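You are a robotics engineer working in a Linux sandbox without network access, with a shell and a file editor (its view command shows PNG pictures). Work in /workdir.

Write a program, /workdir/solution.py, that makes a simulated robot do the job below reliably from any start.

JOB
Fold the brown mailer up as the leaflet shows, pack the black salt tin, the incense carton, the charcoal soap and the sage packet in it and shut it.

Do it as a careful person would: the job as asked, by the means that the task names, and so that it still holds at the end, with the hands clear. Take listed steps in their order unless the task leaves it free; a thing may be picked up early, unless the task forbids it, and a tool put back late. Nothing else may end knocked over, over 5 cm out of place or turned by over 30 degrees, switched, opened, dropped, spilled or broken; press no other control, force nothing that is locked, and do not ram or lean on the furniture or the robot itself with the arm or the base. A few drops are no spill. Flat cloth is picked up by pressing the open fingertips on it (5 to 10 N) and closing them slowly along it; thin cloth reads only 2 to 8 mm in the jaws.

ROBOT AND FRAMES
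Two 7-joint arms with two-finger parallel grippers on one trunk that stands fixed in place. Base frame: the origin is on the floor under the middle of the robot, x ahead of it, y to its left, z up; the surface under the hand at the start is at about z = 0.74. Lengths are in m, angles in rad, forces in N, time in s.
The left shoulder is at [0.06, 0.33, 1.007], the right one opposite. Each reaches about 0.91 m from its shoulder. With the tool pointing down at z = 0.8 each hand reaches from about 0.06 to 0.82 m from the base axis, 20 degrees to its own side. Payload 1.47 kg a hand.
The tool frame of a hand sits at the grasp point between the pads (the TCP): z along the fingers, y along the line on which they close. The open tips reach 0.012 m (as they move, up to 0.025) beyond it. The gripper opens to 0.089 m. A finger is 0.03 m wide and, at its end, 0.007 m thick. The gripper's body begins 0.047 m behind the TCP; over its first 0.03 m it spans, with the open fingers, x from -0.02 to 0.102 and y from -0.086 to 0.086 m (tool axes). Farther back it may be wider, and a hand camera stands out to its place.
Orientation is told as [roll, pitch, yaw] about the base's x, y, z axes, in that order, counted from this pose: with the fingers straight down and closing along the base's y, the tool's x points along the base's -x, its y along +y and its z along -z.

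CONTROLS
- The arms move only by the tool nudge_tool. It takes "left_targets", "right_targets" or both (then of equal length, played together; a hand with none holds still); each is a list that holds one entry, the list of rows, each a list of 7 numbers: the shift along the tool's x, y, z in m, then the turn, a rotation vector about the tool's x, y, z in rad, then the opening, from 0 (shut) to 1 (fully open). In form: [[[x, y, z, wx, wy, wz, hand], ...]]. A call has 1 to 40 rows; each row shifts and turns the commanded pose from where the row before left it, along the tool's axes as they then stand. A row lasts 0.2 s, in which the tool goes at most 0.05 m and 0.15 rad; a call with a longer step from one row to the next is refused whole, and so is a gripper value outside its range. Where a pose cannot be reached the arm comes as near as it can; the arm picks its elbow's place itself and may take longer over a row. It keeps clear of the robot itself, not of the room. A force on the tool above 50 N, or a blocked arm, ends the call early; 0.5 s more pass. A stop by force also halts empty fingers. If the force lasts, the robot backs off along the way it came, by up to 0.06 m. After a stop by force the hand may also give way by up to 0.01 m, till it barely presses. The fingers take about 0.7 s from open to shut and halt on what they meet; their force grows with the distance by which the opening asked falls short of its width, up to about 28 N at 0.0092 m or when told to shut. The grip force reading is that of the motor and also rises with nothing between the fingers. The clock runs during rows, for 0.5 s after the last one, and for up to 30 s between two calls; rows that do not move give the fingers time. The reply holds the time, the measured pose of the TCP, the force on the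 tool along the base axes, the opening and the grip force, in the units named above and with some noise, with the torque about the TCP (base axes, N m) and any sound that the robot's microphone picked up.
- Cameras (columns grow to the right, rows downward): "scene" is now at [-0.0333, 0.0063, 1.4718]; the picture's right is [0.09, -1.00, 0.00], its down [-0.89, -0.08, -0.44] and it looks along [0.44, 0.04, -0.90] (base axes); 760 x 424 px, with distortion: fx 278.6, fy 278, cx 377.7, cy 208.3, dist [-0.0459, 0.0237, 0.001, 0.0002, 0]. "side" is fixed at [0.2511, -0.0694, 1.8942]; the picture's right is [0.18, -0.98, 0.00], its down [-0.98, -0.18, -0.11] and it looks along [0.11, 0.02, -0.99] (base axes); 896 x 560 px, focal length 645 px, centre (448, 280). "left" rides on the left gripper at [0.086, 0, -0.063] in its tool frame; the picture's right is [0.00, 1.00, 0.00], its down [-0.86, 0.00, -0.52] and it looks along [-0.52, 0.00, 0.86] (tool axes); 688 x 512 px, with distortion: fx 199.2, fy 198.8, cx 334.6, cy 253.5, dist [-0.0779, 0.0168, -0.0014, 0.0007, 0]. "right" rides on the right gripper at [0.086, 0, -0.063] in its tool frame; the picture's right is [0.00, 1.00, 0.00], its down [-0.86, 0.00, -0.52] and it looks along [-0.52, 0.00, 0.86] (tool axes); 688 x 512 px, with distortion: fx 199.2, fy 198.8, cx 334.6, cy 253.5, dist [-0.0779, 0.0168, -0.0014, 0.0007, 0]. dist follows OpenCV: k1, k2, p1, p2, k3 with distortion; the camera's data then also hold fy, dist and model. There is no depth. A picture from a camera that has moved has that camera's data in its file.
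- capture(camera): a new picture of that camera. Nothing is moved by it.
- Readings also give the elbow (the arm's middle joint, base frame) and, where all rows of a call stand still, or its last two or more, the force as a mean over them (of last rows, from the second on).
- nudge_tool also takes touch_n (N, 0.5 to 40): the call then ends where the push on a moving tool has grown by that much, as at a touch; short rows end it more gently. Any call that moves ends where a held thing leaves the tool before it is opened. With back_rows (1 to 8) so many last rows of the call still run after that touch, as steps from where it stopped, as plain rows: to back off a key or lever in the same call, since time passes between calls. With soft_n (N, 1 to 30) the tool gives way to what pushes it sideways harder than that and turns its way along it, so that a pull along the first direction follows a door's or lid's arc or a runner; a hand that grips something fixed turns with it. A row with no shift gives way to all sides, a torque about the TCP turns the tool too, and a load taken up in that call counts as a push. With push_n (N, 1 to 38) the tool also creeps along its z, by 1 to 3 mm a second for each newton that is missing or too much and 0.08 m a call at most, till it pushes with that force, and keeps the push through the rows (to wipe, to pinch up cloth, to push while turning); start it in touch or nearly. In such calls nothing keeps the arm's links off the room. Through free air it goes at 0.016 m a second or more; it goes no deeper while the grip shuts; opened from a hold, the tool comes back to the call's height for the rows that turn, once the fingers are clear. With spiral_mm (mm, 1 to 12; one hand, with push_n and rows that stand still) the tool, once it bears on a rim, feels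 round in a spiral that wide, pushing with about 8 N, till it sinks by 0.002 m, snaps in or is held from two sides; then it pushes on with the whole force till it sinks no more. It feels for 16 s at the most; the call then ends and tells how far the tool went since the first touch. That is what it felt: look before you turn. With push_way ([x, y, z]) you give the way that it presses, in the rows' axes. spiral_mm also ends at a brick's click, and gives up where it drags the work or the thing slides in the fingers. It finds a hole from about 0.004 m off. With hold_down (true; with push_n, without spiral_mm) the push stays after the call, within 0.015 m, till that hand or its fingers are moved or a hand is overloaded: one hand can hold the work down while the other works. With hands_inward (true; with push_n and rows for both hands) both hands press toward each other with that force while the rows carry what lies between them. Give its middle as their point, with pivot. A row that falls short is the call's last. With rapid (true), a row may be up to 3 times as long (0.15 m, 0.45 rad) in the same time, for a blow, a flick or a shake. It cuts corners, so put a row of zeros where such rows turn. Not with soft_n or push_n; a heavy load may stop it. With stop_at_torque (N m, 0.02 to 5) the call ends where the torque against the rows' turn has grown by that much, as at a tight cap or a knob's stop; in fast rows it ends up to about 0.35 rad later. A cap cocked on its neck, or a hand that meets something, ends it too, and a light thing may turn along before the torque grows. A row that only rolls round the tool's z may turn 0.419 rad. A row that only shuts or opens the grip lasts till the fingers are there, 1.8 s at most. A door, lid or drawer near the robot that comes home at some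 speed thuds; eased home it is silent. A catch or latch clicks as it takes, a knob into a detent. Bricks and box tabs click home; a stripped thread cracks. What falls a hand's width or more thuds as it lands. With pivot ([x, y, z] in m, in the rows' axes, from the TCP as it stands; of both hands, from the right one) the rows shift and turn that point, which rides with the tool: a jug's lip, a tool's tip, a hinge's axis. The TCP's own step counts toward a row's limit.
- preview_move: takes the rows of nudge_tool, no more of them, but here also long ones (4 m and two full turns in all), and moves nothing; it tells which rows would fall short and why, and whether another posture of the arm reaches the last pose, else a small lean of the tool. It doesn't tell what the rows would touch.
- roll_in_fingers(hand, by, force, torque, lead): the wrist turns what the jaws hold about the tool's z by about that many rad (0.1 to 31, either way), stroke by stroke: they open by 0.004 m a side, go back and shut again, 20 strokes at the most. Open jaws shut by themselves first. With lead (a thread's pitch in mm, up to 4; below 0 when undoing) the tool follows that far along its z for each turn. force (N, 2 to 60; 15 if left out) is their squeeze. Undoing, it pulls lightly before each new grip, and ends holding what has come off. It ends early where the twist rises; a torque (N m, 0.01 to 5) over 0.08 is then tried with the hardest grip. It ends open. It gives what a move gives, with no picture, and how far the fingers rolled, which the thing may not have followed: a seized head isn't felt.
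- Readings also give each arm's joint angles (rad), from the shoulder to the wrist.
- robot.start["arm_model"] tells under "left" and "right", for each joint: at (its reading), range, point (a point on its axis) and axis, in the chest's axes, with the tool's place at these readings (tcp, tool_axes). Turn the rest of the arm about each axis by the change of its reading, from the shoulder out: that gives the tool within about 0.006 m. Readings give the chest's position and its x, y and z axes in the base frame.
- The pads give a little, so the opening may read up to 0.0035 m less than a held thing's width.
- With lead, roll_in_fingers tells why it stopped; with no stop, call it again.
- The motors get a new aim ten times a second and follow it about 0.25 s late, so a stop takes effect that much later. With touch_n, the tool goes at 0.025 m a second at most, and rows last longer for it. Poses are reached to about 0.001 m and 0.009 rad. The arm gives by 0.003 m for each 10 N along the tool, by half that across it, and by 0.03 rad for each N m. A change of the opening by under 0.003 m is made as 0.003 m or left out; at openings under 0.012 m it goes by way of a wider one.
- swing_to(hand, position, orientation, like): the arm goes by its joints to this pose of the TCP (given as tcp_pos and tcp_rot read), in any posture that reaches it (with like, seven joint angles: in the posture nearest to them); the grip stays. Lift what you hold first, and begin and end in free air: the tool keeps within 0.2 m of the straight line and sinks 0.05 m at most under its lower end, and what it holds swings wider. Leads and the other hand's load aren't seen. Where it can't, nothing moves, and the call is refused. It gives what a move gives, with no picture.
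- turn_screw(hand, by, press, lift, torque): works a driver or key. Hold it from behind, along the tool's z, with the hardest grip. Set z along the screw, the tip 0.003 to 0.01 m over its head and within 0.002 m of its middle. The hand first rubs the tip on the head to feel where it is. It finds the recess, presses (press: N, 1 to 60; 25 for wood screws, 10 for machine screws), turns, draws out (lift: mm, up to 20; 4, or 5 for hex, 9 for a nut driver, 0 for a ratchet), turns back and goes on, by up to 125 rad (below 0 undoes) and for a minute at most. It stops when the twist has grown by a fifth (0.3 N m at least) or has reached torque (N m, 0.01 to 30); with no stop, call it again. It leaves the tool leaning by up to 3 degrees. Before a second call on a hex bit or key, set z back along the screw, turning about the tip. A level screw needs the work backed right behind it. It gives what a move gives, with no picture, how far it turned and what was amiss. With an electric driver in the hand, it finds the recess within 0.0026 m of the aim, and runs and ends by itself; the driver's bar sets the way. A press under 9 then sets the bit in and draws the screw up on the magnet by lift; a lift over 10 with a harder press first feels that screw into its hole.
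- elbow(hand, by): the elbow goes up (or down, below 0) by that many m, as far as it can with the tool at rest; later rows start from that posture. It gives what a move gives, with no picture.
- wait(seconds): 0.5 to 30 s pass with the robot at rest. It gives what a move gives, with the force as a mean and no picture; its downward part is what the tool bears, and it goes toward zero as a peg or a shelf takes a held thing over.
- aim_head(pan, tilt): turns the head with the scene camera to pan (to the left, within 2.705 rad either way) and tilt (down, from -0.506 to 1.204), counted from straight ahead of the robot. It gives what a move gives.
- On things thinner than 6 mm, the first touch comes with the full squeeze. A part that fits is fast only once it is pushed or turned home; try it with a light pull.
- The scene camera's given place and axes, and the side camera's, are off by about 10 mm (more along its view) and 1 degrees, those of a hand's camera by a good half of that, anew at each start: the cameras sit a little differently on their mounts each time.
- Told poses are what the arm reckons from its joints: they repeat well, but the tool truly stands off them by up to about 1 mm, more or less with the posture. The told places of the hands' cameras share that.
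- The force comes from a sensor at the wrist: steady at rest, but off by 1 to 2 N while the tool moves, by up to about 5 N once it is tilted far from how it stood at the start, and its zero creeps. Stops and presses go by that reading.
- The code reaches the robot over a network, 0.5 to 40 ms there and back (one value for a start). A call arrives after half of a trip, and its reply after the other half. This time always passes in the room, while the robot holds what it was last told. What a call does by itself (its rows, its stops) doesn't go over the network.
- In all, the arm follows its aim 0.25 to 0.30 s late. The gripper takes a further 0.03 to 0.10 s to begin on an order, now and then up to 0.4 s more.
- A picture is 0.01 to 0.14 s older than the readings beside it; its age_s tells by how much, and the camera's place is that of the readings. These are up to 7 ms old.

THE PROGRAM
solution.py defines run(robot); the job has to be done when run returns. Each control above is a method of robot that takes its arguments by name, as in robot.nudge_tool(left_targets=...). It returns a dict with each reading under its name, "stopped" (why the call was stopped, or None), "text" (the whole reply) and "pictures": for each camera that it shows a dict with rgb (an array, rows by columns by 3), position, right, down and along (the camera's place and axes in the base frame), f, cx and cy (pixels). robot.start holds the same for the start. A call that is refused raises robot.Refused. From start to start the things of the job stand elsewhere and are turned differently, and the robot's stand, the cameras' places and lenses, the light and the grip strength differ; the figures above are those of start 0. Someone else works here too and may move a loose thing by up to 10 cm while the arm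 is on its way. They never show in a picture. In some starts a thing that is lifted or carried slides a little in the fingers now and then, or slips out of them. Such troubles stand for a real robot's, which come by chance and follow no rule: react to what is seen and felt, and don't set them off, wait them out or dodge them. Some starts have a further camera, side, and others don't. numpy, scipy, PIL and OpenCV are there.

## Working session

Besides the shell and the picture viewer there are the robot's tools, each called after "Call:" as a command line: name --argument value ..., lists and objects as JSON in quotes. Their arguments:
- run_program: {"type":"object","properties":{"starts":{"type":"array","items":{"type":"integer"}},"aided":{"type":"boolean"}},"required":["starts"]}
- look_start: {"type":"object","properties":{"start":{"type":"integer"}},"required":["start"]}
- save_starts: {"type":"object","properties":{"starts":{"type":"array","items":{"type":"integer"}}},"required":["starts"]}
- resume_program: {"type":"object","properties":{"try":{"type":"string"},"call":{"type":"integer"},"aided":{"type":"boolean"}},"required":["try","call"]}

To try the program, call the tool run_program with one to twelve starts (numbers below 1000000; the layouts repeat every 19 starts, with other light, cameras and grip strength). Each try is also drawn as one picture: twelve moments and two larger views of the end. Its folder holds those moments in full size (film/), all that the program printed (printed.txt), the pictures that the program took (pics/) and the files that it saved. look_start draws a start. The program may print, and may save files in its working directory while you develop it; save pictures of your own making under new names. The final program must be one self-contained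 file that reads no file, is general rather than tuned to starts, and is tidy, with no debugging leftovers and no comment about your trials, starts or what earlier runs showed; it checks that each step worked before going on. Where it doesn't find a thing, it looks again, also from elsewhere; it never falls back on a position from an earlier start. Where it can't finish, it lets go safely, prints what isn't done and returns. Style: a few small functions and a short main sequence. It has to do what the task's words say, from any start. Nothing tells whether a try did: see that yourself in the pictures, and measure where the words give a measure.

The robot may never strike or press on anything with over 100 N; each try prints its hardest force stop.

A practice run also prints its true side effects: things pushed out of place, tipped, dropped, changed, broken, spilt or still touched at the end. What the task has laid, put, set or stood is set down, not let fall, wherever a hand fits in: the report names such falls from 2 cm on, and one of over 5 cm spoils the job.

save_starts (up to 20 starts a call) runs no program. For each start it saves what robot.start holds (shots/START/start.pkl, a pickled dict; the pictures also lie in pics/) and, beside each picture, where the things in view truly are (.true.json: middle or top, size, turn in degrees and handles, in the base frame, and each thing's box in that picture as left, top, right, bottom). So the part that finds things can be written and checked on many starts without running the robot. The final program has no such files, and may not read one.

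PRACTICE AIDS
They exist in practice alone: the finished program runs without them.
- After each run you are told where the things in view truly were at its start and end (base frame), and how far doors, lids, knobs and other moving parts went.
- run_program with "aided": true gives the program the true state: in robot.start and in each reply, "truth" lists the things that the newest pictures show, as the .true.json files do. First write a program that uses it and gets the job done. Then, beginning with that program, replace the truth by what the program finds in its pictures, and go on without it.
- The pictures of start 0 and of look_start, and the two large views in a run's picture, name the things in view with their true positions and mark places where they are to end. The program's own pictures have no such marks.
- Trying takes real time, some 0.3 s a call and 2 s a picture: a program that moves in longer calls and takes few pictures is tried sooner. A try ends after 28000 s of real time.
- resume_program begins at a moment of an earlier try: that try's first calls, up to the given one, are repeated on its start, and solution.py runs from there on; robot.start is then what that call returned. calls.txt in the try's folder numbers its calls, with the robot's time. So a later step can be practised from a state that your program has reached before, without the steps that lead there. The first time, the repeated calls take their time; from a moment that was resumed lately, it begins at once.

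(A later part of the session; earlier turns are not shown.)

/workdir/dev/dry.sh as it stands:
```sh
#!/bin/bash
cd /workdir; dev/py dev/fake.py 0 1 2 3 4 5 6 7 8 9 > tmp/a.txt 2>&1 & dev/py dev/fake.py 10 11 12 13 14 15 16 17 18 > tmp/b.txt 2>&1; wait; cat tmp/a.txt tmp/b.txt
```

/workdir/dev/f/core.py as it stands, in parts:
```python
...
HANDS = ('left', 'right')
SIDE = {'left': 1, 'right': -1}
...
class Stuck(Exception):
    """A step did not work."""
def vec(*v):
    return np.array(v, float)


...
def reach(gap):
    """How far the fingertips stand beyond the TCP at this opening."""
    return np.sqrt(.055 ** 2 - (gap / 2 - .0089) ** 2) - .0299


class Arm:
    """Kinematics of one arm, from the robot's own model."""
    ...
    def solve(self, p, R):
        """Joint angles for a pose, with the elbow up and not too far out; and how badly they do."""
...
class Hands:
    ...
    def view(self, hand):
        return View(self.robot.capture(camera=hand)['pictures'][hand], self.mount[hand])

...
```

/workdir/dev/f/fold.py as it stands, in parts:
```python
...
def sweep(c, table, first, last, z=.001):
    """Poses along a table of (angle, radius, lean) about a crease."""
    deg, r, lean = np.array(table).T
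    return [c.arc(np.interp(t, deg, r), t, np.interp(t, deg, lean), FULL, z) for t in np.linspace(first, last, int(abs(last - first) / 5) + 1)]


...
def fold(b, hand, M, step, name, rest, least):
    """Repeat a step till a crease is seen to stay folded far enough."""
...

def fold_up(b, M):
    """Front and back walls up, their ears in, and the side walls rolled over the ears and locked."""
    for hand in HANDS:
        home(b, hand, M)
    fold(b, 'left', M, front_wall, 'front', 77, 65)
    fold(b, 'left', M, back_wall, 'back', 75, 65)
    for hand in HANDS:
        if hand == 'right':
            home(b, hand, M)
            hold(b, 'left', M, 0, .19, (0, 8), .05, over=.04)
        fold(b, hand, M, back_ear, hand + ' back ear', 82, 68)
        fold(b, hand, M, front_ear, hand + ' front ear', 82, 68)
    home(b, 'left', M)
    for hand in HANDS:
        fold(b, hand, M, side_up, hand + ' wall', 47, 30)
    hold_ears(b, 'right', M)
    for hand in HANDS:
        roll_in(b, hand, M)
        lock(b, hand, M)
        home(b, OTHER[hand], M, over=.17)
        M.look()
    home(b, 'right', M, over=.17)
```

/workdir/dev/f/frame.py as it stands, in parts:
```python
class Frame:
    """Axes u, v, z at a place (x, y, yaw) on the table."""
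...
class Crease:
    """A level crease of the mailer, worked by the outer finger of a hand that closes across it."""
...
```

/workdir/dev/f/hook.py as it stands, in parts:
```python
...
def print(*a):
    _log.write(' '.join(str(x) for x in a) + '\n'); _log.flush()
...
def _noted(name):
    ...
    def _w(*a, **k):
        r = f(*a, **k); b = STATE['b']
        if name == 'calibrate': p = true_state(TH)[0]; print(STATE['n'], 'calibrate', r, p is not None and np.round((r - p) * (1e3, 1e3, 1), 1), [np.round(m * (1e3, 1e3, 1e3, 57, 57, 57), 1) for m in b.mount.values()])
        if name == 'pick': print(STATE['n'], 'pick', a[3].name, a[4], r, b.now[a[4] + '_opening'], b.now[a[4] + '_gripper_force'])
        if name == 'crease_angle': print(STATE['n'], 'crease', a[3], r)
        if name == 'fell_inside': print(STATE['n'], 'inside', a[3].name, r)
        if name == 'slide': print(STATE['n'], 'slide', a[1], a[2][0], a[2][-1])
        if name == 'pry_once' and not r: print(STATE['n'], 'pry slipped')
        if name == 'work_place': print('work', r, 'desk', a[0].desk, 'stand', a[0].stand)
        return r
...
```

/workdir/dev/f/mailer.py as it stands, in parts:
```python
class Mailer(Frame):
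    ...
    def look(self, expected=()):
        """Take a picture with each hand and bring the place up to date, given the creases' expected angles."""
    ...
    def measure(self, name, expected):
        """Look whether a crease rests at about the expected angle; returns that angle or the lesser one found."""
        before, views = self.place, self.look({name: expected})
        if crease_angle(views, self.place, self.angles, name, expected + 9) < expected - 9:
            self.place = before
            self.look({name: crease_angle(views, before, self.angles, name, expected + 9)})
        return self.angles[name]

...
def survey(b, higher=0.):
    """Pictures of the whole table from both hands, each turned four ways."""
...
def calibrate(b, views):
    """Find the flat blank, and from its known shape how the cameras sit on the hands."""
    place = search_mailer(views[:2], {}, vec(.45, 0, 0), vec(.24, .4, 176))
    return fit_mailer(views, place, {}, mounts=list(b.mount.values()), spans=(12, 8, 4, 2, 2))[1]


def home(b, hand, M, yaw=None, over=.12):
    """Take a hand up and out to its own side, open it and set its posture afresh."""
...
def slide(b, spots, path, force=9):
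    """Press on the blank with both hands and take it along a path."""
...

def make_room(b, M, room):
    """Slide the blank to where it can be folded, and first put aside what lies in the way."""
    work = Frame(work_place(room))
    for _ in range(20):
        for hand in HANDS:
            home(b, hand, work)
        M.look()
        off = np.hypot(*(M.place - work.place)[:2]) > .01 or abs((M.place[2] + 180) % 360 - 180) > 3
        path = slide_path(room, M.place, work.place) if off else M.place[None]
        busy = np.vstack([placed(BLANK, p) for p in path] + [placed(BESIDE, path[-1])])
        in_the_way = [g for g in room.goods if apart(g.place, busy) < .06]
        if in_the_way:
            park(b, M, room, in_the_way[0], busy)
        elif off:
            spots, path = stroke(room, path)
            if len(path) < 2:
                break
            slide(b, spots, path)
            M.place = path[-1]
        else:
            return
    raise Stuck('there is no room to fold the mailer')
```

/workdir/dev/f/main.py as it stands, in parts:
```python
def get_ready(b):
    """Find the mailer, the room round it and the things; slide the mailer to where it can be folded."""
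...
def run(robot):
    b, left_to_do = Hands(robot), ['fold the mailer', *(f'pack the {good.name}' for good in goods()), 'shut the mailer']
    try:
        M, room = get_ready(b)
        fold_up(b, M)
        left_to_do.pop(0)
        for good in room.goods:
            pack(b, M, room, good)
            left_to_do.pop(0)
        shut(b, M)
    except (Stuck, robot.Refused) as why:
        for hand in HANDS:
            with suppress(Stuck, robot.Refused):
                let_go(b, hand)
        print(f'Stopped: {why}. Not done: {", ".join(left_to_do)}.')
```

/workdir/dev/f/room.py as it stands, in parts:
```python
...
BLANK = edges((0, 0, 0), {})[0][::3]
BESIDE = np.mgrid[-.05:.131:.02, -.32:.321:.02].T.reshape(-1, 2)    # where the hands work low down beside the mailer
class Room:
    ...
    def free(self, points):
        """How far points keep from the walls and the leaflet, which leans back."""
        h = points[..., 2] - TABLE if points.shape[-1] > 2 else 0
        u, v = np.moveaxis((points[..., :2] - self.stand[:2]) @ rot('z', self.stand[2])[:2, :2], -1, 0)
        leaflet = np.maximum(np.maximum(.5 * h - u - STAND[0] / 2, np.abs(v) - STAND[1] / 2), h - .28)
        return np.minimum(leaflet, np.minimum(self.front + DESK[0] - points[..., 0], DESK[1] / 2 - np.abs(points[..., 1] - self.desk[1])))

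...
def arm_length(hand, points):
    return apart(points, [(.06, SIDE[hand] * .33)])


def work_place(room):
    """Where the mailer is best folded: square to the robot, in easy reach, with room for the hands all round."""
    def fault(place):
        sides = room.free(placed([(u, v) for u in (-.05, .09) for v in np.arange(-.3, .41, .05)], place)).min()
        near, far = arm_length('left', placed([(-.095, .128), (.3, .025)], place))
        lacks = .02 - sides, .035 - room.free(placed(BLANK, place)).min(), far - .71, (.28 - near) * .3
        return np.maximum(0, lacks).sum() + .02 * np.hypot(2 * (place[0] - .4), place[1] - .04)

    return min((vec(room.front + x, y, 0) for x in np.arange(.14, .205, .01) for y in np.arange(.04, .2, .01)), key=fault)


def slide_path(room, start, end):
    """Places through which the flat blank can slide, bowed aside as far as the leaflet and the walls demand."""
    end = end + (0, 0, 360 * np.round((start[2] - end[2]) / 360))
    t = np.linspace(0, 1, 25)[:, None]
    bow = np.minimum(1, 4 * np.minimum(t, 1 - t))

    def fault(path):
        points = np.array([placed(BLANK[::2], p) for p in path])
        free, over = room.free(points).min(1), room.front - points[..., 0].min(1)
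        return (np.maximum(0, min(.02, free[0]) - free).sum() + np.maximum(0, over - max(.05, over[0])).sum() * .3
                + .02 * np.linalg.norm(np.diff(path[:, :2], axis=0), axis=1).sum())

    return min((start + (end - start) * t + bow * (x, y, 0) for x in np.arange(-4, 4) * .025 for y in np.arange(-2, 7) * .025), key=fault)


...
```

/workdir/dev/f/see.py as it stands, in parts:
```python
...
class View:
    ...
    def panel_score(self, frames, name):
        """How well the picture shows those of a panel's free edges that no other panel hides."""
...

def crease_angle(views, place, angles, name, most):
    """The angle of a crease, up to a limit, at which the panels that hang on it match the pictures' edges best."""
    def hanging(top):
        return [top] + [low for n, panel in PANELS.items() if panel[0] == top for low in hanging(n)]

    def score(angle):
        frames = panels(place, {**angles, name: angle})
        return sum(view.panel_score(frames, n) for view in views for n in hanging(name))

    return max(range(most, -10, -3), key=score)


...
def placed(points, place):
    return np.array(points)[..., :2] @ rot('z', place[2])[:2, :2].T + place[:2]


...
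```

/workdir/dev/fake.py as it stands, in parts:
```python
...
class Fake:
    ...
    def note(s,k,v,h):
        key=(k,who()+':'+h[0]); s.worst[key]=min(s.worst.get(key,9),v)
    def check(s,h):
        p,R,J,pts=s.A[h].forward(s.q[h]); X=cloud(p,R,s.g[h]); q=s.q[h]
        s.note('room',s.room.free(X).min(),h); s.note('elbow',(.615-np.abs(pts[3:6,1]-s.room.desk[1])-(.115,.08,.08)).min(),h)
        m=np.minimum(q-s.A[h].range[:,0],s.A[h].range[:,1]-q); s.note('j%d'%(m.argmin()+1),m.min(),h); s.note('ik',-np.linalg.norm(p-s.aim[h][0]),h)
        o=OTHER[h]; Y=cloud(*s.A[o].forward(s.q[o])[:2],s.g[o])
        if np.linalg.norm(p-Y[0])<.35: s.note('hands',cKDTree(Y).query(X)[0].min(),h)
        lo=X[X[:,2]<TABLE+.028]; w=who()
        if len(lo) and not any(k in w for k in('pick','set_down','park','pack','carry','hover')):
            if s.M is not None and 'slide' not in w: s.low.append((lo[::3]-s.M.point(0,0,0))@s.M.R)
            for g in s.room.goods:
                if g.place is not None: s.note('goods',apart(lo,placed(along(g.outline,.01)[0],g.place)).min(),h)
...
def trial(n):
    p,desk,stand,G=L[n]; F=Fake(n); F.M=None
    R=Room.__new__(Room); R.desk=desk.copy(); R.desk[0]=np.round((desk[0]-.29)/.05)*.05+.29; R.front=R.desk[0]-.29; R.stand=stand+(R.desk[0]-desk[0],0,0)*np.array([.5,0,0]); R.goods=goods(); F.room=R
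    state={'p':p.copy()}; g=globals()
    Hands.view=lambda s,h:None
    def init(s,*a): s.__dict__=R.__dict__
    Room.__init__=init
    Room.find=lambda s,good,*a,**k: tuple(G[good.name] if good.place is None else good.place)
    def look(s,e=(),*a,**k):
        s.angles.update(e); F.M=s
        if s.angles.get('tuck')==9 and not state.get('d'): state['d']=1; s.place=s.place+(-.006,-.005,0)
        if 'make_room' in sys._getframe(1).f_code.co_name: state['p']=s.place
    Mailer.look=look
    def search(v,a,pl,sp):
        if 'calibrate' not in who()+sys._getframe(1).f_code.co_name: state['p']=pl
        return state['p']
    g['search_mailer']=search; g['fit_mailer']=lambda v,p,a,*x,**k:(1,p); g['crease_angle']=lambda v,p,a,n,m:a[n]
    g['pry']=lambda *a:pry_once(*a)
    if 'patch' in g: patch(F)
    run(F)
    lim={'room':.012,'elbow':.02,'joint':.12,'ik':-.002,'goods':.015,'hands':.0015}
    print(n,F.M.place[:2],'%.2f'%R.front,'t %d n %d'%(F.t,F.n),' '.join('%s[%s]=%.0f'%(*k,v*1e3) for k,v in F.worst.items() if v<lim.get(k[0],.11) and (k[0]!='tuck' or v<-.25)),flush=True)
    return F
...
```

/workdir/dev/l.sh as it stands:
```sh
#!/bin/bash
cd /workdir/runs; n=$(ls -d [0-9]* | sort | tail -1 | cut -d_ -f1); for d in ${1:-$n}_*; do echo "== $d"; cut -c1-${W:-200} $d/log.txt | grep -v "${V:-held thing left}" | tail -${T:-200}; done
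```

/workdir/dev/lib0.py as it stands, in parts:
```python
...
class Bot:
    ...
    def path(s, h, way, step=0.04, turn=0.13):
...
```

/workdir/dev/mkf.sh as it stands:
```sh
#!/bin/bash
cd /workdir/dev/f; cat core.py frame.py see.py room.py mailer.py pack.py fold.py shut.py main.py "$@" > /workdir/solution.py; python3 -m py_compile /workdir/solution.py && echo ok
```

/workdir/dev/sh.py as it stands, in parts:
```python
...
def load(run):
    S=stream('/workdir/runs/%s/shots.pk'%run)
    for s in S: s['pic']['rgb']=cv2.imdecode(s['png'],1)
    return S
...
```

```bash
cd /workdir; sed -i '/lower down the hand itself fills the picture/d' dev/f/see.py; python3 - <<'E'
p='dev/f/see.py'; s=open(p).read()
s=s.replace('''def crease_angle(views, place, angles, name, most):
    """The angle of a crease, up to a limit, at which the panels that hang on it match the pictures' edges best."""''','''def crease_angle(views, place, angles, name, expected):
    """The angle of a crease at which the panels that hang on it match the pictures' edges best; in doubt the expected."""''')
s=s.replace('''        return sum(view.panel_score(frames, n) for view in views for n in hanging(name))

    return max(range(most, -10, -3), key=score)''','''        return sum(view.panel_score(frames, n) for view in views for n in hanging(name)) + 20 * (angle >= expected - 9)

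    best = max(range(expected + 9, -10, -3), key=score)
    return best if best < expected - 9 else expected''')
open(p,'w').write(s)
p='dev/f/mailer.py'; s=open(p).read()
s=s.replace('''        if crease_angle(views, self.place, self.angles, name, expected + 9) < expected - 9:
            self.place = before
            self.look({name: crease_angle(views, before, self.angles, name, expected + 9)})''','''        if crease_angle(views, self.place, self.angles, name, expected) != expected:
            self.place = before
            self.look({name: crease_angle(views, before, self.angles, name, expected)})''')
open(p,'w').write(s)
E
cat > tmp/t41.py <<'E'
from fake import *
S=pickle.load(open('/workdir/shots/4/start.pkl','rb')); A=Arm(S['arm_model']['left'],np.array(S['chest position']))
print(A.range.T)
for place in [(.39,.04,0),(.44,.06,0),(.44,.11,0),(.44,.13,0),(.43,.06,10),(.43,.06,15),(.43,.06,20),(.42,.06,20),(.40,.13,0),(.38,.13,0)]:
    M=Frame(place); c=Crease(M,(.0563,0),(1,0),-90); t=Crease(M,(.229,.025),(1,0),-90)
    table = [(0, .2245, 6), (10, .2237, 8), (30, .222, 15), (45, .2205, 22), (60, .216, 24), (80, .203, 15), (110, .199, 5), (180, .199, 5)]
    P=[t.place(.066,.04,6,.04),t.place(.066,0,6,.04),c.place(.24,.03,6)]+sweep(c,table,0,80)[::2]
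    print(place,np.array([A.solve(p,R)[0][3] for p,R,g in P]), '%.3f'%arm_length('left',placed([(.3,.025)],vec(*place)))[0])
E
dev/py tmp/t41.py; dev/py dev/calls.py 075_start4 188 232 lj | cut -c1-170
```

```text
[[-3.05 -2.02 -3.05 -0.05 -3.05 -1.66 -3.05]
 [ 3.05  2.06  3.05  3.16  3.05  3.11  3.05]]
(0.39, 0.04, 0) [1.07 1.09 1.18 1.3  1.25 1.17 1.12 1.05 1.09 1.23 1.52 1.77] 0.683
(0.44, 0.06, 0) [0.4  0.4  0.78 0.97 0.9  0.76 0.63 0.4  0.57 0.89 1.31 1.61] 0.723
(0.44, 0.11, 0) [0.78 0.81 1.   1.14 1.09 0.99 0.91 0.81 0.89 1.07 1.43 1.71] 0.707
(0.44, 0.13, 0) [0.86 0.88 1.06 1.2  1.14 1.05 0.98 0.89 0.95 1.13 1.47 1.75] 0.702
(0.43, 0.06, 10) [1.02 1.04 1.12 1.24 1.19 1.11 1.05 0.98 1.02 1.16 1.47 1.71] 0.689
(0.43, 0.06, 15) [1.15 1.17 1.22 1.33 1.28 1.21 1.16 1.1  1.13 1.25 1.52 1.74] 0.675
(0.43, 0.06, 20) [1.27 1.29 1.32 1.41 1.37 1.31 1.26 1.21 1.23 1.33 1.57 1.77] 0.659
(0.42, 0.06, 20) [1.34 1.35 1.39 1.47 1.44 1.38 1.33 1.28 1.3  1.39 1.62 1.81] 0.649
(0.4, 0.13, 0) [1.23 1.25 1.36 1.46 1.42 1.35 1.3  1.24 1.28 1.39 1.67 1.91] 0.663
(0.38, 0.13, 0) [1.37 1.39 1.48 1.57 1.53 1.47 1.43 1.37 1.4  1.5  1.76 1.98] 0.644
  look 189 [ 0.447  0.059 -2.   ] {'front': 78}
191 back_wall nu |l tip[271.2 129.7  82.1] g40 F[ 0.  -0.1  0.6] q[ 0.18  0.87  0.08  1.11 -0.07  1.16  1.79]
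192 pry_once nu |l tip[272.4  48.6  51.1] g40 F[ 0.  -0.7 -0.3] q[ 0.31  1.29  0.07  0.43 -0.05  1.5   1.88]
193 settle nu |l tip[274.3  49.6  19.1] g40 F[ 0.  -0.4 -0.4] q[ 0.31  1.28  0.06  0.53 -0.04  1.4   1.88]
194 settle nu |l tip[274.1  46.3  18.9] g40 F[-0.3 -0.2 -0.3] q[ 0.32  1.4   0.06  0.32 -0.04  1.5   1.88]
195 touch nu |l tip[273.8  46.6   2.1] g40 F[-0.2 -0.3 -0.1] q[ 0.32  1.3   0.06  0.54 -0.04  1.37  1.88]
196 pry_once nu |l tip[270.1  39.6   2. ] g40 F[ 0.1 -0.3 -0.2] q[ 0.33  1.42  0.05  0.31 -0.02  1.49  1.88]
197 pry_once nu |l tip[266.9  39.7   1.7] g40 F[-0.4 -0.3  2.3] q[0.33 1.25 0.03 0.64 0.   1.34 1.88]
198 pry_once nu |l tip[265.4  40.1   1.9] g40 F[ 4.7 -1.7  0.6] q[0.33 1.22 0.03 0.7  0.   1.31 1.88]
199 pry_once nu |l tip[264.5  40.    3.2] g42 F[10.9 -2.7 -0.6] q[0.33 1.18 0.03 0.76 0.   1.27 1.88]
200 pry_once nu |l tip[264.3  40.2   2.9] g42 F[11.4 -2.9  0. ] q[0.33 1.18 0.02 0.77 0.   1.26 1.88]
201 pry_once nu |l tip[264.5  40.2   2.4] g42 F[10.  -2.6  0. ] q[0.33 1.18 0.03 0.76 0.   1.27 1.88]
202 pry_once nu |l tip[263.9  40.3   6.1] g42 F[10.1 -1.5 -0.6] q[0.33 1.18 0.02 0.76 0.   1.27 1.88]
203 pry_once nu |l tip[262.7  40.7  11.6] g42 F[11.9 -2.  -0.9] q[0.33 1.15 0.02 0.8  0.   1.26 1.88]
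204 pry_once nu |l tip[261.3  41.1  15.3] g42 F[12.8 -2.5 -0.8] q[0.33 1.13 0.02 0.82 0.   1.26 1.88]
205 pry_once nu |l tip[259.6  41.   21.2] g42 F[12.1 -1.5  0.1] q[0.34 1.11 0.02 0.84 0.   1.26 1.89]
206 pry_once nu |l tip[257.2  41.1  26.8] g42 F[12.3 -1.7  1.4] q[0.34 1.08 0.02 0.88 0.   1.25 1.89]
207 pry_once nu |l tip[270.4  40.1  13.3] g40 F[-0.3 -0.6 -0.4] q[ 0.33  1.35  0.03  0.43 -0.    1.45  1.88]
208 travel nu |l tip[270.8  40.6  12.8] g40 F[-0.2 -0.4 -0.2] q[ 0.33  1.35  0.03  0.43 -0.    1.45  1.88]
209 travel nu |l tip[270.8  40.7  13. ] g40 F[-0.2 -0.6 -0.4] q[ 0.33  1.35  0.03  0.42 -0.    1.46  1.88]
210 travel nu |l tip[270.8  40.6  13.1] g40 F[-0.2 -0.5 -0.4] q[ 0.33  1.35  0.03  0.42 -0.    1.46  1.88]
211 back_wall nu |l tip[270.6  40.3  13.2] g40 F[-0.4 -0.3 -0.7] q[ 0.33  1.35  0.03  0.41 -0.    1.46  1.88]
212 hold nu |l tip[270.5  40.1  13. ] g40 F[ 0.2 -0.5 -0.4] q[ 0.33  1.35  0.03  0.41 -0.    1.46  1.88]
213 settle nu |l tip[270.5  40.2  13. ] g40 F[ 0.1 -0.4 -0.6] q[ 0.33  1.35  0.03  0.41 -0.    1.46  1.88]
214 settle nu |l tip[270.5  40.2  13.1] g40 F[ 0.  -0.4 -0.5] q[ 0.33  1.35  0.03  0.41 -0.    1.46  1.88]
215 hold nu |l tip[270.5  40.2  13. ] g40 F[ 0.  -0.3 -0.5] q[ 0.33  1.35  0.03  0.41 -0.    1.46  1.88]
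216 touch nu |l tip[270.5  40.2  13.1] g40 F[ 0.  -0.4 -0.7] q[ 0.33  1.35  0.03  0.41 -0.    1.46  1.88]
217 hold_down nu |l tip[270.3  40.2  13.3] g40 F[ 0.1 -0.3 -0.6] q[ 0.33  1.35  0.03  0.41 -0.    1.46  1.88]
218 hold_down nu |l tip[270.   40.6  13.3] g40 F[ 0.1 -0.3 -0.6] q[ 0.33  1.35  0.03  0.41 -0.    1.46  1.88]
219 hold_down nu |l tip[270.   40.6  13.3] g40 F[ 0.1 -0.4 -0.7] q[ 0.33  1.35  0.03  0.41 -0.    1.46  1.88]
  look 221 [ 0.44   0.053 -2.   ] {'tuck': 10, 'front': 78}
223 back_wall nu |l tip[246.3  16.4  32.4] g89 F[ 0.3 -0.5 -0.3] q[ 0.38  1.08  0.04  0.89 -0.    1.25  1.94]
224 settle nu |l tip[247.3  16.9   3.9] g89 F[ 0.3 -0.1  3.8] q[ 0.38  1.13  0.04  0.89 -0.    1.21  1.93]
225 settle nu |l tip[252.6   0.9   7.3] g89 F[-0.3 -0.4 -0.5] q[0.39 1.24 0.04 0.68 0.   1.32 1.94]
226 back_wall nu |l tip[239.8   1.3   7.9] g89 F[ 4.3 -0.5  0.1] q[0.4  1.12 0.04 0.9  0.   1.22 1.95]
227 back_wall nu |l tip[207.6   1.8 118.8] g89 F[ 1.7  0.2 -0.6] q[0.39 1.17 0.06 0.47 0.04 1.73 1.96]
228 back_wall nu |l tip[207.    1.7 120.1] g89 F[ 1.1 -0.2 -1. ] q[0.39 1.18 0.06 0.45 0.04 1.74 1.96]
229 back_wall nu |l tip[207.    1.9 119.9] g89 F[ 0.8 -0.3 -1.2] q[0.39 1.18 0.06 0.45 0.04 1.74 1.96]
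230 travel nu |l tip[205.2   2.6 133. ] g89 F[-0.2 -0.5 -0.8] q[0.39 1.22 0.08 0.34 0.02 1.81 1.97]
231 travel nu |l tip[203.8   3.4 144. ] g89 F[-0.4 -0.5 -0.4] q[0.39 1.18 0.09 0.39 0.02 1.81 1.97]
232 travel nu |l tip[201.6   4.  154.8] g89 F[-0.3 -0.3 -0.5] q[0.39 1.15 0.08 0.4  0.03 1.82 1.97]
```

```bash
cd /workdir; python3 - <<'E'
p='dev/f/room.py'; s=open(p).read()
s=s.replace('square to the robot, in easy reach','about square to the robot, in easy reach')
s=s.replace("far - .71, (.28 - near) * .3","far - .682, (.28 - near) * .3")
s=s.replace("np.hypot(2 * (place[0] - .4), place[1] - .04)\n","np.linalg.norm((place - (.4, .04, 0)) * (2, 1, .02))\n")
s=s.replace("return min((vec(room.front + x, y, 0) for x in np.arange(.14, .205, .01) for y in np.arange(.04, .2, .01)), key=fault)",
 "return min(np.mgrid[.14:.205:.01, .02:.2:.01, 0:21:4].T.reshape(-1, 3) + (room.front, 0, 0), key=fault)")
open(p,'w').write(s)
p='dev/f/mailer.py'; s=open(p).read()
s=s.replace("abs((M.place[2] + 180) % 360 - 180) > 3","abs((M.place[2] - work.place[2] + 180) % 360 - 180) > 3")
open(p,'w').write(s)
p='dev/fake.py'; s=open(p).read()
s=s.replace("print(n,F.M.place[:2],","print(n,F.M.place,")
s=s.replace("s.note('ik',-np.linalg.norm(p-s.aim[h][0]),h)\n        o=","s.note('ik',-np.linalg.norm(p-s.aim[h][0]),h); s.note('straight',q[3]-.8,h)\n        o=")
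open(p,'w').write(s)
E
dev/dry.sh
```

```text
0 [0.39 0.12 0.  ] 0.20 t 796 n 463 room[survey:r]=5 j4[front_wall:l]=100 j4[front_ear:l]=22 room[back_ear:r]=7 j7[roll_in:l]=102
1 [ 0.43  0.1  12.  ] 0.30 t 793 n 463 j7[front_wall:l]=101 j4[pack/bring:l]=95 elbow[shut/back_stop:l]=15 elbow[shut:l]=14
2 [0.38 0.05 0.  ] 0.20 t 823 n 482 j4[pack/bring:l]=100
3 [0.38 0.05 0.  ] 0.20 t 792 n 463 j4[pack/bring:l]=99
4 [ 0.43  0.06 16.  ] 0.30 t 834 n 485 j7[front_wall:l]=-56 j7[front_wall/pry_once:l]=101 elbow[back_ear:l]=-81 ik[back_ear:l]=-11 elbow[back_ear/home:l]=-80 elbow[side_up:l]=12 j4[pack/bring:l]=95 elbow[shut/back_stop:l]=14 elbow[shut:l]=14
5 [0.39 0.07 0.  ] 0.20 t 809 n 479 
6 [0.38 0.05 0.  ] 0.20 t 766 n 450 j4[pack/bring:l]=100 j4[pack/pick:r]=77 j4[bring/carry:r]=82
7 [ 0.43  0.1  12.  ] 0.30 t 787 n 463 j7[front_wall:l]=101 j4[bring/carry:l]=106 j4[pack/bring:l]=95
8 [0.37 0.02 0.  ] 0.20 t 792 n 463 j7[front_wall:l]=75 j4[bring/carry:l]=103 j4[pack/bring:l]=86
9 [0.38 0.05 0.  ] 0.20 t 789 n 463 j4[pack/bring:l]=99
10 [0.38 0.05 0.  ] 0.25 t 883 n 512 tuck[front_wall/home:l]=-363 elbow[back_ear:l]=11 elbow[back_ear/home:l]=11 j4[pack/bring:l]=99
11 [ 0.43  0.06 16.  ] 0.30 t 822 n 482 j7[front_wall:l]=-57 j7[front_wall/pry_once:l]=101 elbow[back_ear:l]=-20 ik[back_ear:l]=-51 elbow[back_ear/home:l]=-19 j4[pack/bring:l]=95
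12 [ 0.43  0.1  12.  ] 0.30 t 814 n 479 j7[front_wall:l]=102 j4[pack/bring:l]=95 elbow[shut/back_stop:l]=15 elbow[shut:l]=14
13 [0.39 0.07 0.  ] 0.25 t 792 n 466 
14 [0.38 0.05 0.  ] 0.20 t 872 n 507 elbow[survey:l]=11 tuck[park/carry:l]=-962 elbow[front_wall:l]=18 tuck[front_wall/home:l]=-253 elbow[back_ear:l]=6 elbow[back_ear/home:l]=7 j4[bring/carry:l]=100 j4[pack/bring:l]=98
15 [0.38 0.05 0.  ] 0.25 t 837 n 495 j4[bring/carry:l]=86 j4[pack/bring:l]=100
16 [ 0.43  0.1  12.  ] 0.30 t 838 n 493 j7[front_wall:l]=100 j4[bring/carry:l]=97 j4[pack/bring:l]=94
17 [0.38 0.05 0.  ] 0.25 t 785 n 463 j4[bring/carry:l]=101 j4[pack/bring:l]=100
18 [0.38 0.05 0.  ] 0.25 t 841 n 493 j4[pack/bring:l]=100
```

```bash
cd /workdir; python3 - <<'E'
p='dev/f/room.py'; s=open(p).read()
a=s.index('def work_place'); c=s.index('def slide_path')
s=s[:a]+'''def work_places(room):
    """Where the mailer is best folded, in easy reach and with room for the hands: while its front wall lies flat, and after."""
    def first(place):
        return vec(max(place[0], room.front + .14), *place[1:])

    def fault(place):
        sides = room.free(placed([(u, v) for u in (-.05, .09) for v in np.arange(-.3, .41, .05)], place)).min()
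        near, far = arm_length('left', placed([(-.095, .128), (.3, .025)], place))
        lacks = .02 - sides, .035 - room.free(placed(BLANK, first(place))).min(), far - .69, (.28 - near) * .3
        return np.maximum(0, lacks).sum() + .02 * np.hypot(2 * (place[0] - .39), place[1] - .04)

    best = min((vec(room.front + x, y, 0) for x in np.arange(.09, .205, .01) for y in np.arange(.03, .2, .01)), key=fault)
    return first(best), best


'''+s[c:]
open(p,'w').write(s)
p='dev/f/mailer.py'; s=open(p).read()
s=s.replace('''def make_room(b, M, room):''','''def make_room(b, M, room, first, later):''')
s=s.replace('''    work = Frame(work_place(room))
''','')
s=s.replace("home(b, hand, work)","home(b, hand, Frame(first))")
s=s.replace("off = np.hypot(*(M.place - work.place)[:2]) > .01 or abs((M.place[2] - work.place[2] + 180) % 360 - 180) > 3","off = np.hypot(*(M.place - first)[:2]) > .01 or abs((M.place[2] + 180) % 360 - 180) > 3")
s=s.replace("slide_path(room, M.place, work.place)","slide_path(room, M.place, first)")
s=s.replace("[placed(BESIDE, path[-1])])","[placed(BESIDE, later)])")
s+='''

def draw_near(b, M, place):
    """With its front wall up, the mailer can stand so near the table's edge that its far end is in easy reach."""
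    for _ in range(3):
        if M.place[0] < place[0] + .012:
            return
        home(b, 'right', M)
        slide(b, {h: (0, SIDE[h] * .195) for h in HANDS}, np.linspace(M.place, place, 10))
        M.place = place
        for hand in HANDS:
            home(b, hand, M)
        M.look()
    raise Stuck('the mailer does not slide')
'''
open(p,'w').write(s)
p='dev/f/fold.py'; s=open(p).read()
s=s.replace("def fold_up(b, M):","def fold_up(b, M, place):")
s=s.replace("""front_wall, 'front', 77, 65)
""","""front_wall, 'front', 77, 65)
    draw_near(b, M, place)
""")
open(p,'w').write(s)
p='dev/f/main.py'; s=open(p).read()
s=s.replace('''    make_room(b, M, room)
    M.place = calibrate(b, survey(b))
    return M, room
''','''    first, later = work_places(room)
    make_room(b, M, room, first, later)
    M.place = calibrate(b, survey(b))
    return M, room, later
''').replace("M, room = get_ready(b)\n        fold_up(b, M)","M, room, place = get_ready(b)\n        fold_up(b, M, place)")
open(p,'w').write(s)
E
sed -i "s/work_place'/work_places'/g" dev/f/hook.py; dev/dry.sh
```

```text
0 [0.39 0.12 0.  ] 0.20 t 796 n 463 room[survey:r]=5 j4[front_wall:l]=100 j4[front_ear:l]=22 room[back_ear:r]=7 j7[roll_in:l]=102
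1 [0.38 0.04 0.  ] 0.30 t 814 n 479 j4[pack/bring:l]=108
2 [0.38 0.04 0.  ] 0.20 t 817 n 479 j4[pack/bring:l]=109
3 [0.38 0.03 0.  ] 0.20 t 792 n 463 j4[pack/bring:l]=108
4 [0.38 0.04 0.  ] 0.30 t 824 n 482 elbow[back_ear:l]=9 elbow[back_ear/home:l]=10 j4[pack/bring:l]=109
5 [0.39 0.07 0.  ] 0.20 t 809 n 479 
6 [0.38 0.04 0.  ] 0.20 t 766 n 450 j4[pack/bring:l]=109 j4[pack/pick:r]=77 j4[bring/carry:r]=82
7 [0.38 0.04 0.  ] 0.30 t 857 n 511 j4[pack/bring:l]=109
8 [0.37 0.02 0.  ] 0.20 t 792 n 463 j7[front_wall:l]=75 j4[bring/carry:l]=103 j4[pack/bring:l]=86
9 [0.38 0.04 0.  ] 0.20 t 787 n 463 j4[pack/bring:l]=108
10 [0.38 0.04 0.  ] 0.25 t 898 n 521 tuck[front_wall/home:l]=-335 elbow[back_ear:l]=8 elbow[back_ear/home:l]=9 j4[bring/carry:l]=110 j4[pack/bring:l]=108
11 [0.38 0.04 0.  ] 0.30 t 841 n 495 j4[pack/bring:l]=108
12 [0.38 0.04 0.  ] 0.30 t 813 n 479 j4[pack/bring:l]=108
13 [0.4  0.08 0.  ] 0.25 t 809 n 479 
14 [0.38 0.04 0.  ] 0.20 t 852 n 496 elbow[survey:l]=11 elbow[set_down/carry:l]=15 tuck[front_wall/home:l]=-300 elbow[back_ear:l]=7 elbow[back_ear/home:l]=8 elbow[pack/pick:l]=15 j4[bring/carry:l]=108 j4[pack/bring:l]=106
15 [0.38 0.05 0.  ] 0.25 t 837 n 495 j4[bring/carry:l]=86 j4[pack/bring:l]=100
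16 [0.4  0.08 0.  ] 0.30 t 867 n 509 
17 [0.38 0.05 0.  ] 0.25 t 785 n 463 j4[bring/carry:l]=101 j4[pack/bring:l]=100
18 [0.38 0.04 0.  ] 0.25 t 838 n 493 j4[pack/bring:l]=108
```

```bash
cd /workdir; dev/mkf.sh hook.py
```

```text
ok
```

Call:
run_program --starts '[0,4]' --aided true

```text
start 0: the program ran to its end; ended at 983 s after 591 calls; force stops 0; side effects: black salt tin was let fall 4 cm into its place; picture: runs/076_start0/film.png
truly, at the start (base frame, m): brown mailer middle [0.389, -0.002, 0.741], turned -90.0 degrees; black salt tin middle [0.355, 0.302, 0.749], turned -117.0 degrees; brown mailer inside top [0.393, -0.002, 0.743], turned -90.0 degrees; incense carton middle [0.323, 0.426, 0.749], turned -26.0 degrees; charcoal soap middle [0.357, -0.302, 0.749], turned -95.0 degrees; sage packet middle [0.313, -0.397, 0.749], turned 138.0 degrees; leaflet middle [0.595, -0.393, 0.873], turned -77.0 degrees; brown mailer right lid wing middle [0.563, -0.107, 0.741], turned to 0.0 degrees (shut 90.0, open 0.0); brown mailer right back ear middle [0.475, -0.117, 0.741], turned to 0.0 degrees (shut 90.0, open 0.0); brown mailer right inner wall middle [0.389, -0.196, 0.741], turned to 0.0 degrees (shut 90.0, open 0.0); brown mailer right wall top middle [0.389, -0.162, 0.741], turned to 0.0 degrees (shut 90.0, open 0.0); brown mailer left inner wall middle [0.389, 0.192, 0.741], turned to 0.0 degrees (shut 90.0, open 0.0); brown mailer left wall top middle [0.389, 0.158, 0.741], turned to 0.0 degrees (shut 90.0, open 0.0); brown mailer left outer wall middle [0.389, 0.123, 0.741], turned to -0.0 degrees (shut 90.0, open 0.0); brown mailer right outer wall middle [0.389, -0.127, 0.741], turned to -0.0 degrees (shut 90.0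, open 0.0); brown mailer left back ear middle [0.475, 0.113, 0.741], turned to 0.0 degrees (shut 90.0, open 0.0)
truly, at the end (base frame, m): brown mailer middle [0.336, -0.084, 0.741], turned -33.0 degrees; black salt tin middle [0.358, 0.039, 0.75], turned -114.0 degrees; brown mailer inside top [0.338, -0.08, 0.743], turned -33.0 degrees; incense carton middle [0.295, -0.032, 0.752], turned 56.0 degrees; charcoal soap middle [0.399, -0.105, 0.752], turned 57.0 degrees; sage packet middle [0.315, -0.107, 0.752], turned 140.0 degrees; brown mailer tuck flap middle [0.357, -0.052, 0.941], turned to 7.6 degrees (shut 90.0, open 0.0); brown mailer lid middle [0.363, -0.042, 0.859], turned to 4.4 degrees (shut 90.0, open 0.0); brown mailer right lid wing middle [0.451, -0.099, 0.86], turned to -1.1 degrees (shut 90.0, open 0.0); brown mailer right wall top middle [0.411, -0.133, 0.805], turned to 89.8 degrees (shut 90.0, open 0.0); brown mailer left lid wing middle [0.274, 0.015, 0.859], turned to 1.2 degrees (shut 90.0, open 0.0); brown mailer right front ear middle [0.394, -0.159, 0.772], turned to 89.5 degrees (shut 90.0, open 0.0); brown mailer right inner wall middle [0.408, -0.131, 0.774], turned to 89.6 degrees (shut 90.0, open 0.0); brown mailer front wall middle [0.305, -0.131, 0.773], turned to 89.9 degrees (shut 90.0, open 0.0); brown mailer right outer wall middle [0.414, -0.135, 0.773], turned to 89.6 degrees (shut 90.0, open 0.0); brown mailer left wall top middle [0.26, -0.034, 0.804], turned to 90.7 degrees (shut 90.0, open 0.0)
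truly, parts that move: brown mailer right lid wing turns from 90 (shut) to 0 (open) degrees: 0 at the start, -1.2 to 0.2 on the way, -1.1 at the end; brown mailer right back ear turns from 90 (shut) to 0 (open) degrees: 0 at the start, -1.7 to 132.8 on the way, 89.5 at the end; brown mailer right inner wall turns from 90 (shut) to 0 (open) degrees: 0 at the start, 0 to 99.5 on the way, 89.6 at the end; brown mailer right wall top turns from 90 (shut) to 0 (open) degrees: 0 at the start, -0.3 to 99.4 on the way, 89.8 at the end; brown mailer left inner wall turns from 90 (shut) to 0 (open) degrees: 0 at the start, 0 to 99.1 on the way, 88.6 at the end; brown mailer left wall top turns from 90 (shut) to 0 (open) degrees: 0 at the start, -0.2 to 98.3 on the way, 90.7 at the end; brown mailer left outer wall turns from 90 (shut) to 0 (open) degrees: -0 at the start, -0 to 91.3 on the way, 89.6 at the end; brown mailer right outer wall turns from 90 (shut) to 0 (open) degrees: -0 at the start, -0 to 91.5 on the way, 89.6 at the end

start 4: the program ran to its end; ended at 821 s after 508 calls; force stops 0; side effects: incense carton was let fall 4 cm into its place; picture: runs/076_start4/film.png
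truly, at the start (base frame, m): brown mailer middle [0.477, -0.071, 0.741], turned -116.0 degrees; black salt tin middle [0.622, 0.19, 0.749], turned 125.0 degrees; brown mailer inside top [0.481, -0.073, 0.743], turned -116.0 degrees; incense carton middle [0.492, 0.218, 0.749], turned -90.0 degrees; charcoal soap middle [0.399, -0.412, 0.749], turned 147.0 degrees; sage packet middle [0.535, -0.429, 0.749], turned 103.0 degrees; brown mailer left front ear middle [0.451, 0.071, 0.741], turned to -0.0 degrees (shut 90.0, open 0.0); brown mailer left outer wall middle [0.533, 0.041, 0.741], turned to -0.0 degrees (shut 90.0, open 0.0); brown mailer left wall top middle [0.548, 0.072, 0.741], turned to 0.0 degrees (shut 90.0, open 0.0); brown mailer left inner wall middle [0.564, 0.103, 0.741], turned to 0.0 degrees (shut 90.0, open 0.0); brown mailer front wall middle [0.399, -0.032, 0.741], turned to 0.0 degrees (shut 90.0, open 0.0); brown mailer left back ear middle [0.606, -0.006, 0.741], turned to 0.0 degrees (shut 90.0, open 0.0); brown mailer right inner wall middle [0.391, -0.245, 0.741], turned to 0.0 degrees (shut 90.0, open 0.0); brown mailer right wall top middle [0.407, -0.214, 0.741], turned to 0.0 degrees (shut 90.0, open 0.0); brown mailer back wall middle [0.557, -0.11, 0.741], turned to -0.0 degrees (shut 90.0, open 0.0); brown mailer right outer wall middle [0.422, -0.183, 0.741], turned to -0.0 degrees (shut 90.0, open 0.0)
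truly, at the end (base frame, m): brown mailer middle [0.328, -0.117, 0.741], turned -27.0 degrees; black salt tin middle [0.691, 0.24, 0.75], turned 130.0 degrees; brown mailer inside top [0.33, -0.114, 0.743], turned -27.0 degrees; incense carton middle [0.326, 0.011, 0.749], turned -137.0 degrees; charcoal soap middle [0.399, -0.412, 0.749], turned 147.0 degrees; sage packet middle [0.535, -0.429, 0.749], turned 103.0 degrees; brown mailer tuck flap middle [0.345, -0.083, 0.941], turned to 8.7 degrees (shut 90.0, open 0.0); brown mailer right lid wing middle [0.445, -0.12, 0.86], turned to -1.3 degrees (shut 90.0, open 0.0); brown mailer lid middle [0.351, -0.073, 0.859], turned to 4.4 degrees (shut 90.0, open 0.0); brown mailer right wall top middle [0.409, -0.158, 0.805], turned to 89.9 degrees (shut 90.0, open 0.0); brown mailer right front ear middle [0.394, -0.186, 0.771], turned to 89.5 degrees (shut 90.0, open 0.0); brown mailer left lid wing middle [0.257, -0.026, 0.859], turned to 1.4 degrees (shut 90.0, open 0.0); brown mailer right inner wall middle [0.405, -0.157, 0.774], turned to 89.4 degrees (shut 90.0, open 0.0); brown mailer right outer wall middle [0.411, -0.16, 0.773], turned to 89.6 degrees (shut 90.0, open 0.0); brown mailer front wall middle [0.303, -0.168, 0.773], turned to 90.4 degrees (shut 90.0, open 0.0); brown mailer right back ear middle [0.422, -0.131, 0.771], turned to 89.5 degrees (shut 90.0, open 0.0)
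truly, parts that move: brown mailer left front ear turns from 90 (shut) to 0 (open) degrees: -0 at the start, -11 to 129.7 on the way, 89.5 at the end; brown mailer left outer wall turns from 90 (shut) to 0 (open) degrees: -0 at the start, -0 to 91.2 on the way, 89.6 at the end; brown mailer left wall top turns from 90 (shut) to 0 (open) degrees: 0 at the start, -0.2 to 98.4 on the way, 91.7 at the end; brown mailer left inner wall turns from 90 (shut) to 0 (open) degrees: 0 at the start, 0 to 104.7 on the way, 87.7 at the end; brown mailer front wall turns from 90 (shut) to 0 (open) degrees: 0 at the start, 0 to 140.2 on the way, 90.4 at the end; brown mailer left back ear turns from 90 (shut) to 0 (open) degrees: 0 at the start, -1.2 to 134.9 on the way, 89.5 at the end; brown mailer right inner wall turns from 90 (shut) to 0 (open) degrees: 0 at the start, 0 to 105 on the way, 89.4 at the end; brown mailer right wall top turns from 90 (shut) to 0 (open) degrees: 0 at the start, -0.3 to 98 on the way, 89.9 at the end
```

```bash
cd /workdir; W=170 V="find .* e " dev/l.sh
```

```text
== 076_start0
18 calibrate [ 0.388 -0.002  0.119] [-0.7 -0.1  0.1] [array([ 3.8,  6.6, -1.7, -0.5,  0.3, -0.3]), array([-0.4, -2.8,  4.5, -0. ,  0.2, -0.4])]
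work (array([0.4 , 0.13, 0.  ]), array([0.4 , 0.13, 0.  ])) desk [ 0.49 -0.03  0.  ] stand [ 0.595 -0.388 14.   ]
24 make_room e[-0.9 -0.2  0.1] 
33 pick incense carton left [  0.321   0.425 156.   ] 0.036 6.9
  #34 park/carry/travel: stopped in row 6 (left hand): the held thing left the tool; the commanded pose is now the measured one
51 make_room e[-0.8 -0.2  0.1] 
60 pick incense carton left [  0.352   0.421 344.   ] 0.0356 5.6
72 make_room e[-0.9 -0.3  0.1] 
81 pick black salt tin left [ 0.355  0.302 40.   ] 0.048 16.3
93 make_room e[-0.7 -0.2  0.1] 
104 slide {'left': (0, 0.195), 'right': (0, -0.195)} [ 0.388 -0.002  0.077] [0.4  0.13 0.  ]
110 make_room e[ 0.1 -0.7 -0.2] 
121 slide {'left': (0, 0.195), 'right': (0, -0.195)} [ 0.372  0.041 -0.205] [0.4  0.13 0.  ]
127 make_room e[-0.  -0.3  0.6] 
138 slide {'left': (0, 0.195), 'right': (0, -0.195)} [ 0.389  0.086 -0.449] [0.4  0.13 0.  ]
144 make_room e[ 0.2 -0.6 -0.5] 
163 calibrate [ 0.402  0.127 -0.412] [-0.  -0.4 -0.4] [array([ 3.8,  6.1, -1.8, -0.6,  0.3, -0.3]), array([ 0.3, -2.3,  4.5,  0. ,  0.1, -0.4])]
178 front_wall/hold e[ 0.7  0.3 -0.4] 
195 front_wall e[-0.  -0.3  0. ] front=14/15
207  e[ 0.6 -0.1 -0.2] front=79/77
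208 crease front 77
220 back_wall/hold e[ 0.2 -0.2 -0.4] 
251 back_wall/hold e[0.4 0.8 0.4] tuck=11/9
264  e[ 0.2 -0.5 -0.4] back=77/75 lid=4/3
265 crease back 75
275  e[ 0.2 -0.4 -0.4] back=72/75
276 crease left back ear 82
286  e[-0.6 -0.4 -0.6] front=75/77
287 crease left front ear 82
301 hold e[ 0.1 -1.5  0.2] lbe=82/82 lfe=81/82
312  e[ 0.  -1.5  0.1] 
313 crease right back ear 82
323  e[ 0.3 -1.5  0.2] 
324 crease right front ear 82
341 side_up/hold e[ 1.1 -0.7 -0.2] rbe=80/82 rfe=82/82
372  e[-0.3  0.8  0.6] ll=16/17 lr=10/8 lw=46/47
373 crease left wall 47
386 side_up/hold e[-0.4  0.3  0.6] 
417  e[-1.  -0.9  0.1] rl=19/17 rr=6/8 rw=47/47
418 crease right wall 47
433 hold_ears e[-0.4  0.3  0.3] back=91/90 front=90/90 lid=-1/0 rbe=85/82 rfe=84/82 rw=27/35
  #444 lock: heard: click, click
459  e[-0.4  0.2  0.1] lbe=90/90 lfe=90/90 ll=90/90 lr=91/90 lw=90/90
  #470 lock: heard: click, click
485  e[ 0.6 -2.   0.5] rbe=90/90 rfe=90/90 rl=90/90 rr=91/90 rw=90/90
498 pick incense carton left [  0.608   0.422 -24.   ] 0.0356 5.8
504 pack e[-0.2  2.   0. ] 
    held incense carton [4.5 0.6 5.5] 0
520 pick charcoal soap right [  0.359  -0.302 266.   ] 0.038 18.8
526 pack e[0.1 0.2 0.5] 
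    held charcoal soap [ 3.1 -0.6  4.5] 0
546 pick sage packet right [ 0.314 -0.398 48.   ] 0.0712 5.1
552 pack e[ 0.1 -0.6  0.5] 
    held sage packet [-1.2 -0.8  6.5] 0
568 pick black salt tin left [ 0.647  0.328 45.177] 0.048 16.7
574 pack e[ 1.2 -1.3  0.2] lid=5/0
    held black salt tin [5.1 0.1 6.5] 0
  SHORT 588 let_go left [0.175 0.188 0.94 ] [ 27.9 -25.6 -12.4] [0.513, -1.199, 0.34, 2.896, 0.279, 1.422, -1.864]
  SHORT 589 let_go/touch left [0.173 0.186 1.039] [ 25.2 -27.  -13.3] [0.469, -1.124, 0.26, 2.59, 0.195, 1.649, -1.862]
Stopped: it found no way there; nothing moved. Not done: pack the black salt tin, shut the mailer.
== 076_start4
18 calibrate [  0.478  -0.072 -26.343] [ 0.8 -0.9 -0.3] [array([ 8.3, -3.3,  3.1, -0.8, -0.4,  0. ]), array([-2.2, -1.8, -3. , -0.1,  0.3, -0.6])]
work (array([0.44, 0.04, 0.  ]), array([0.39, 0.04, 0.  ])) desk [ 0.59 -0.13  0.  ] stand [ 0.735 -0.478  2.   ]
24 make_room e[ 1.  -0.8 -0.4] 
33 pick incense carton left [ 0.492  0.218 90.   ] 0.0356 7.5
45 make_room e[ 0.9 -0.9 -0.4] 
54 pick black salt tin left [ 0.621  0.188 40.   ] 0.0481 16.8
66 make_room e[ 1.  -0.8 -0.4] 
77 slide {'left': (0, 0.195), 'right': (0, -0.195)} [  0.478  -0.072 -26.407] [0.44 0.04 0.  ]
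85 make_room e[ 0.7 -0.6 -0.1] 
96 slide {'left': (0, 0.195), 'right': (0, -0.195)} [  0.466  -0.001 -12.114] [0.44 0.04 0.  ]
102 make_room e[ 0.6 -0.4 -0.4] 
121 calibrate [ 0.448  0.035 -2.402] [ 0.6 -0.6 -0.4] [array([ 8.6, -3.5,  2.7, -0.9, -0.5,  0. ]), array([-1.7, -0.5, -3.3,  0. ,  0.2, -0.6])]
136 front_wall/hold e[ 0.3 -0.2 -0.5] 
153 front_wall e[-0.3 -0.5  0.3] front=13/15
168  e[ 0.2 -0.3  0.1] front=79/77
169 crease front 77
183 slide {'left': (0, 0.195), 'right': (0, -0.195)} [ 0.45   0.037 -2.906] [0.39 0.04 0.  ]
191 draw_near e[ 0.  -0.7  0.4] 
202 back_wall/hold e[ 0.1 -0.9  0.4] 
233 back_wall/hold e[ 1.   1.3 -0.1] tuck=11/9
246  e[ 0.  -1.4  0.3] back=77/75 lid=5/3
247 crease back 75
257  e[ 0.3 -1.5  0.3] back=72/75
258 crease left back ear 82
268  e[ 0.5 -1.6  0.1] front=76/77
269 crease left front ear 82
283 hold e[ 0.4 -1.5 -0.1] lbe=82/82 lfe=83/82
294  e[ 0.6 -1.5 -0.1] 
295 crease right back ear 82
305  e[ 0.6 -1.1 -0.1] 
306 crease right front ear 82
323 side_up/hold e[-0.1 -1.   0.3] rbe=80/82 rfe=81/82
354  e[-0.4  0.8  0.3] ll=19/17 lr=7/8 lw=47/47
355 crease left wall 47
368 side_up/hold e[0.  0.4 0.3] 
399  e[-0.5 -0.5  0.1] rl=18/17 rr=8/8 rw=47/47
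400 crease right wall 47
415 hold_ears e[-0.5 -0.5  0. ] back=90/90 front=90/90 lid=2/0 rw=21/35
  #428 lock: heard: click, click
443  e[ 1.1 -0.  -0.6] lbe=90/90 lfe=90/90 ll=90/90 lr=90/90 lw=90/90
  #455 lock: heard: click, click
470  e[ 0.7 -2.6  0.5] rbe=90/90 rfe=90/90 rl=90/90 rr=91/90 rw=90/90
483 pick incense carton left [  0.599   0.299 100.   ] 0.0356 7.1
489 pack e[-0.2  1.  -0.2] ll=88/90 lid=5/0
    held incense carton [ 3.1 -0.2  5.5] 0
  #504 pack/home/swing: stopped (left hand): the arm was blocked (upper arm on something outside); the commanded pose is now the measured one
Stopped: an arm met something (stopped (left hand): the arm was blocked (upper arm on something outside); the commanded pose is now the measured one). Not done: pack the 
```

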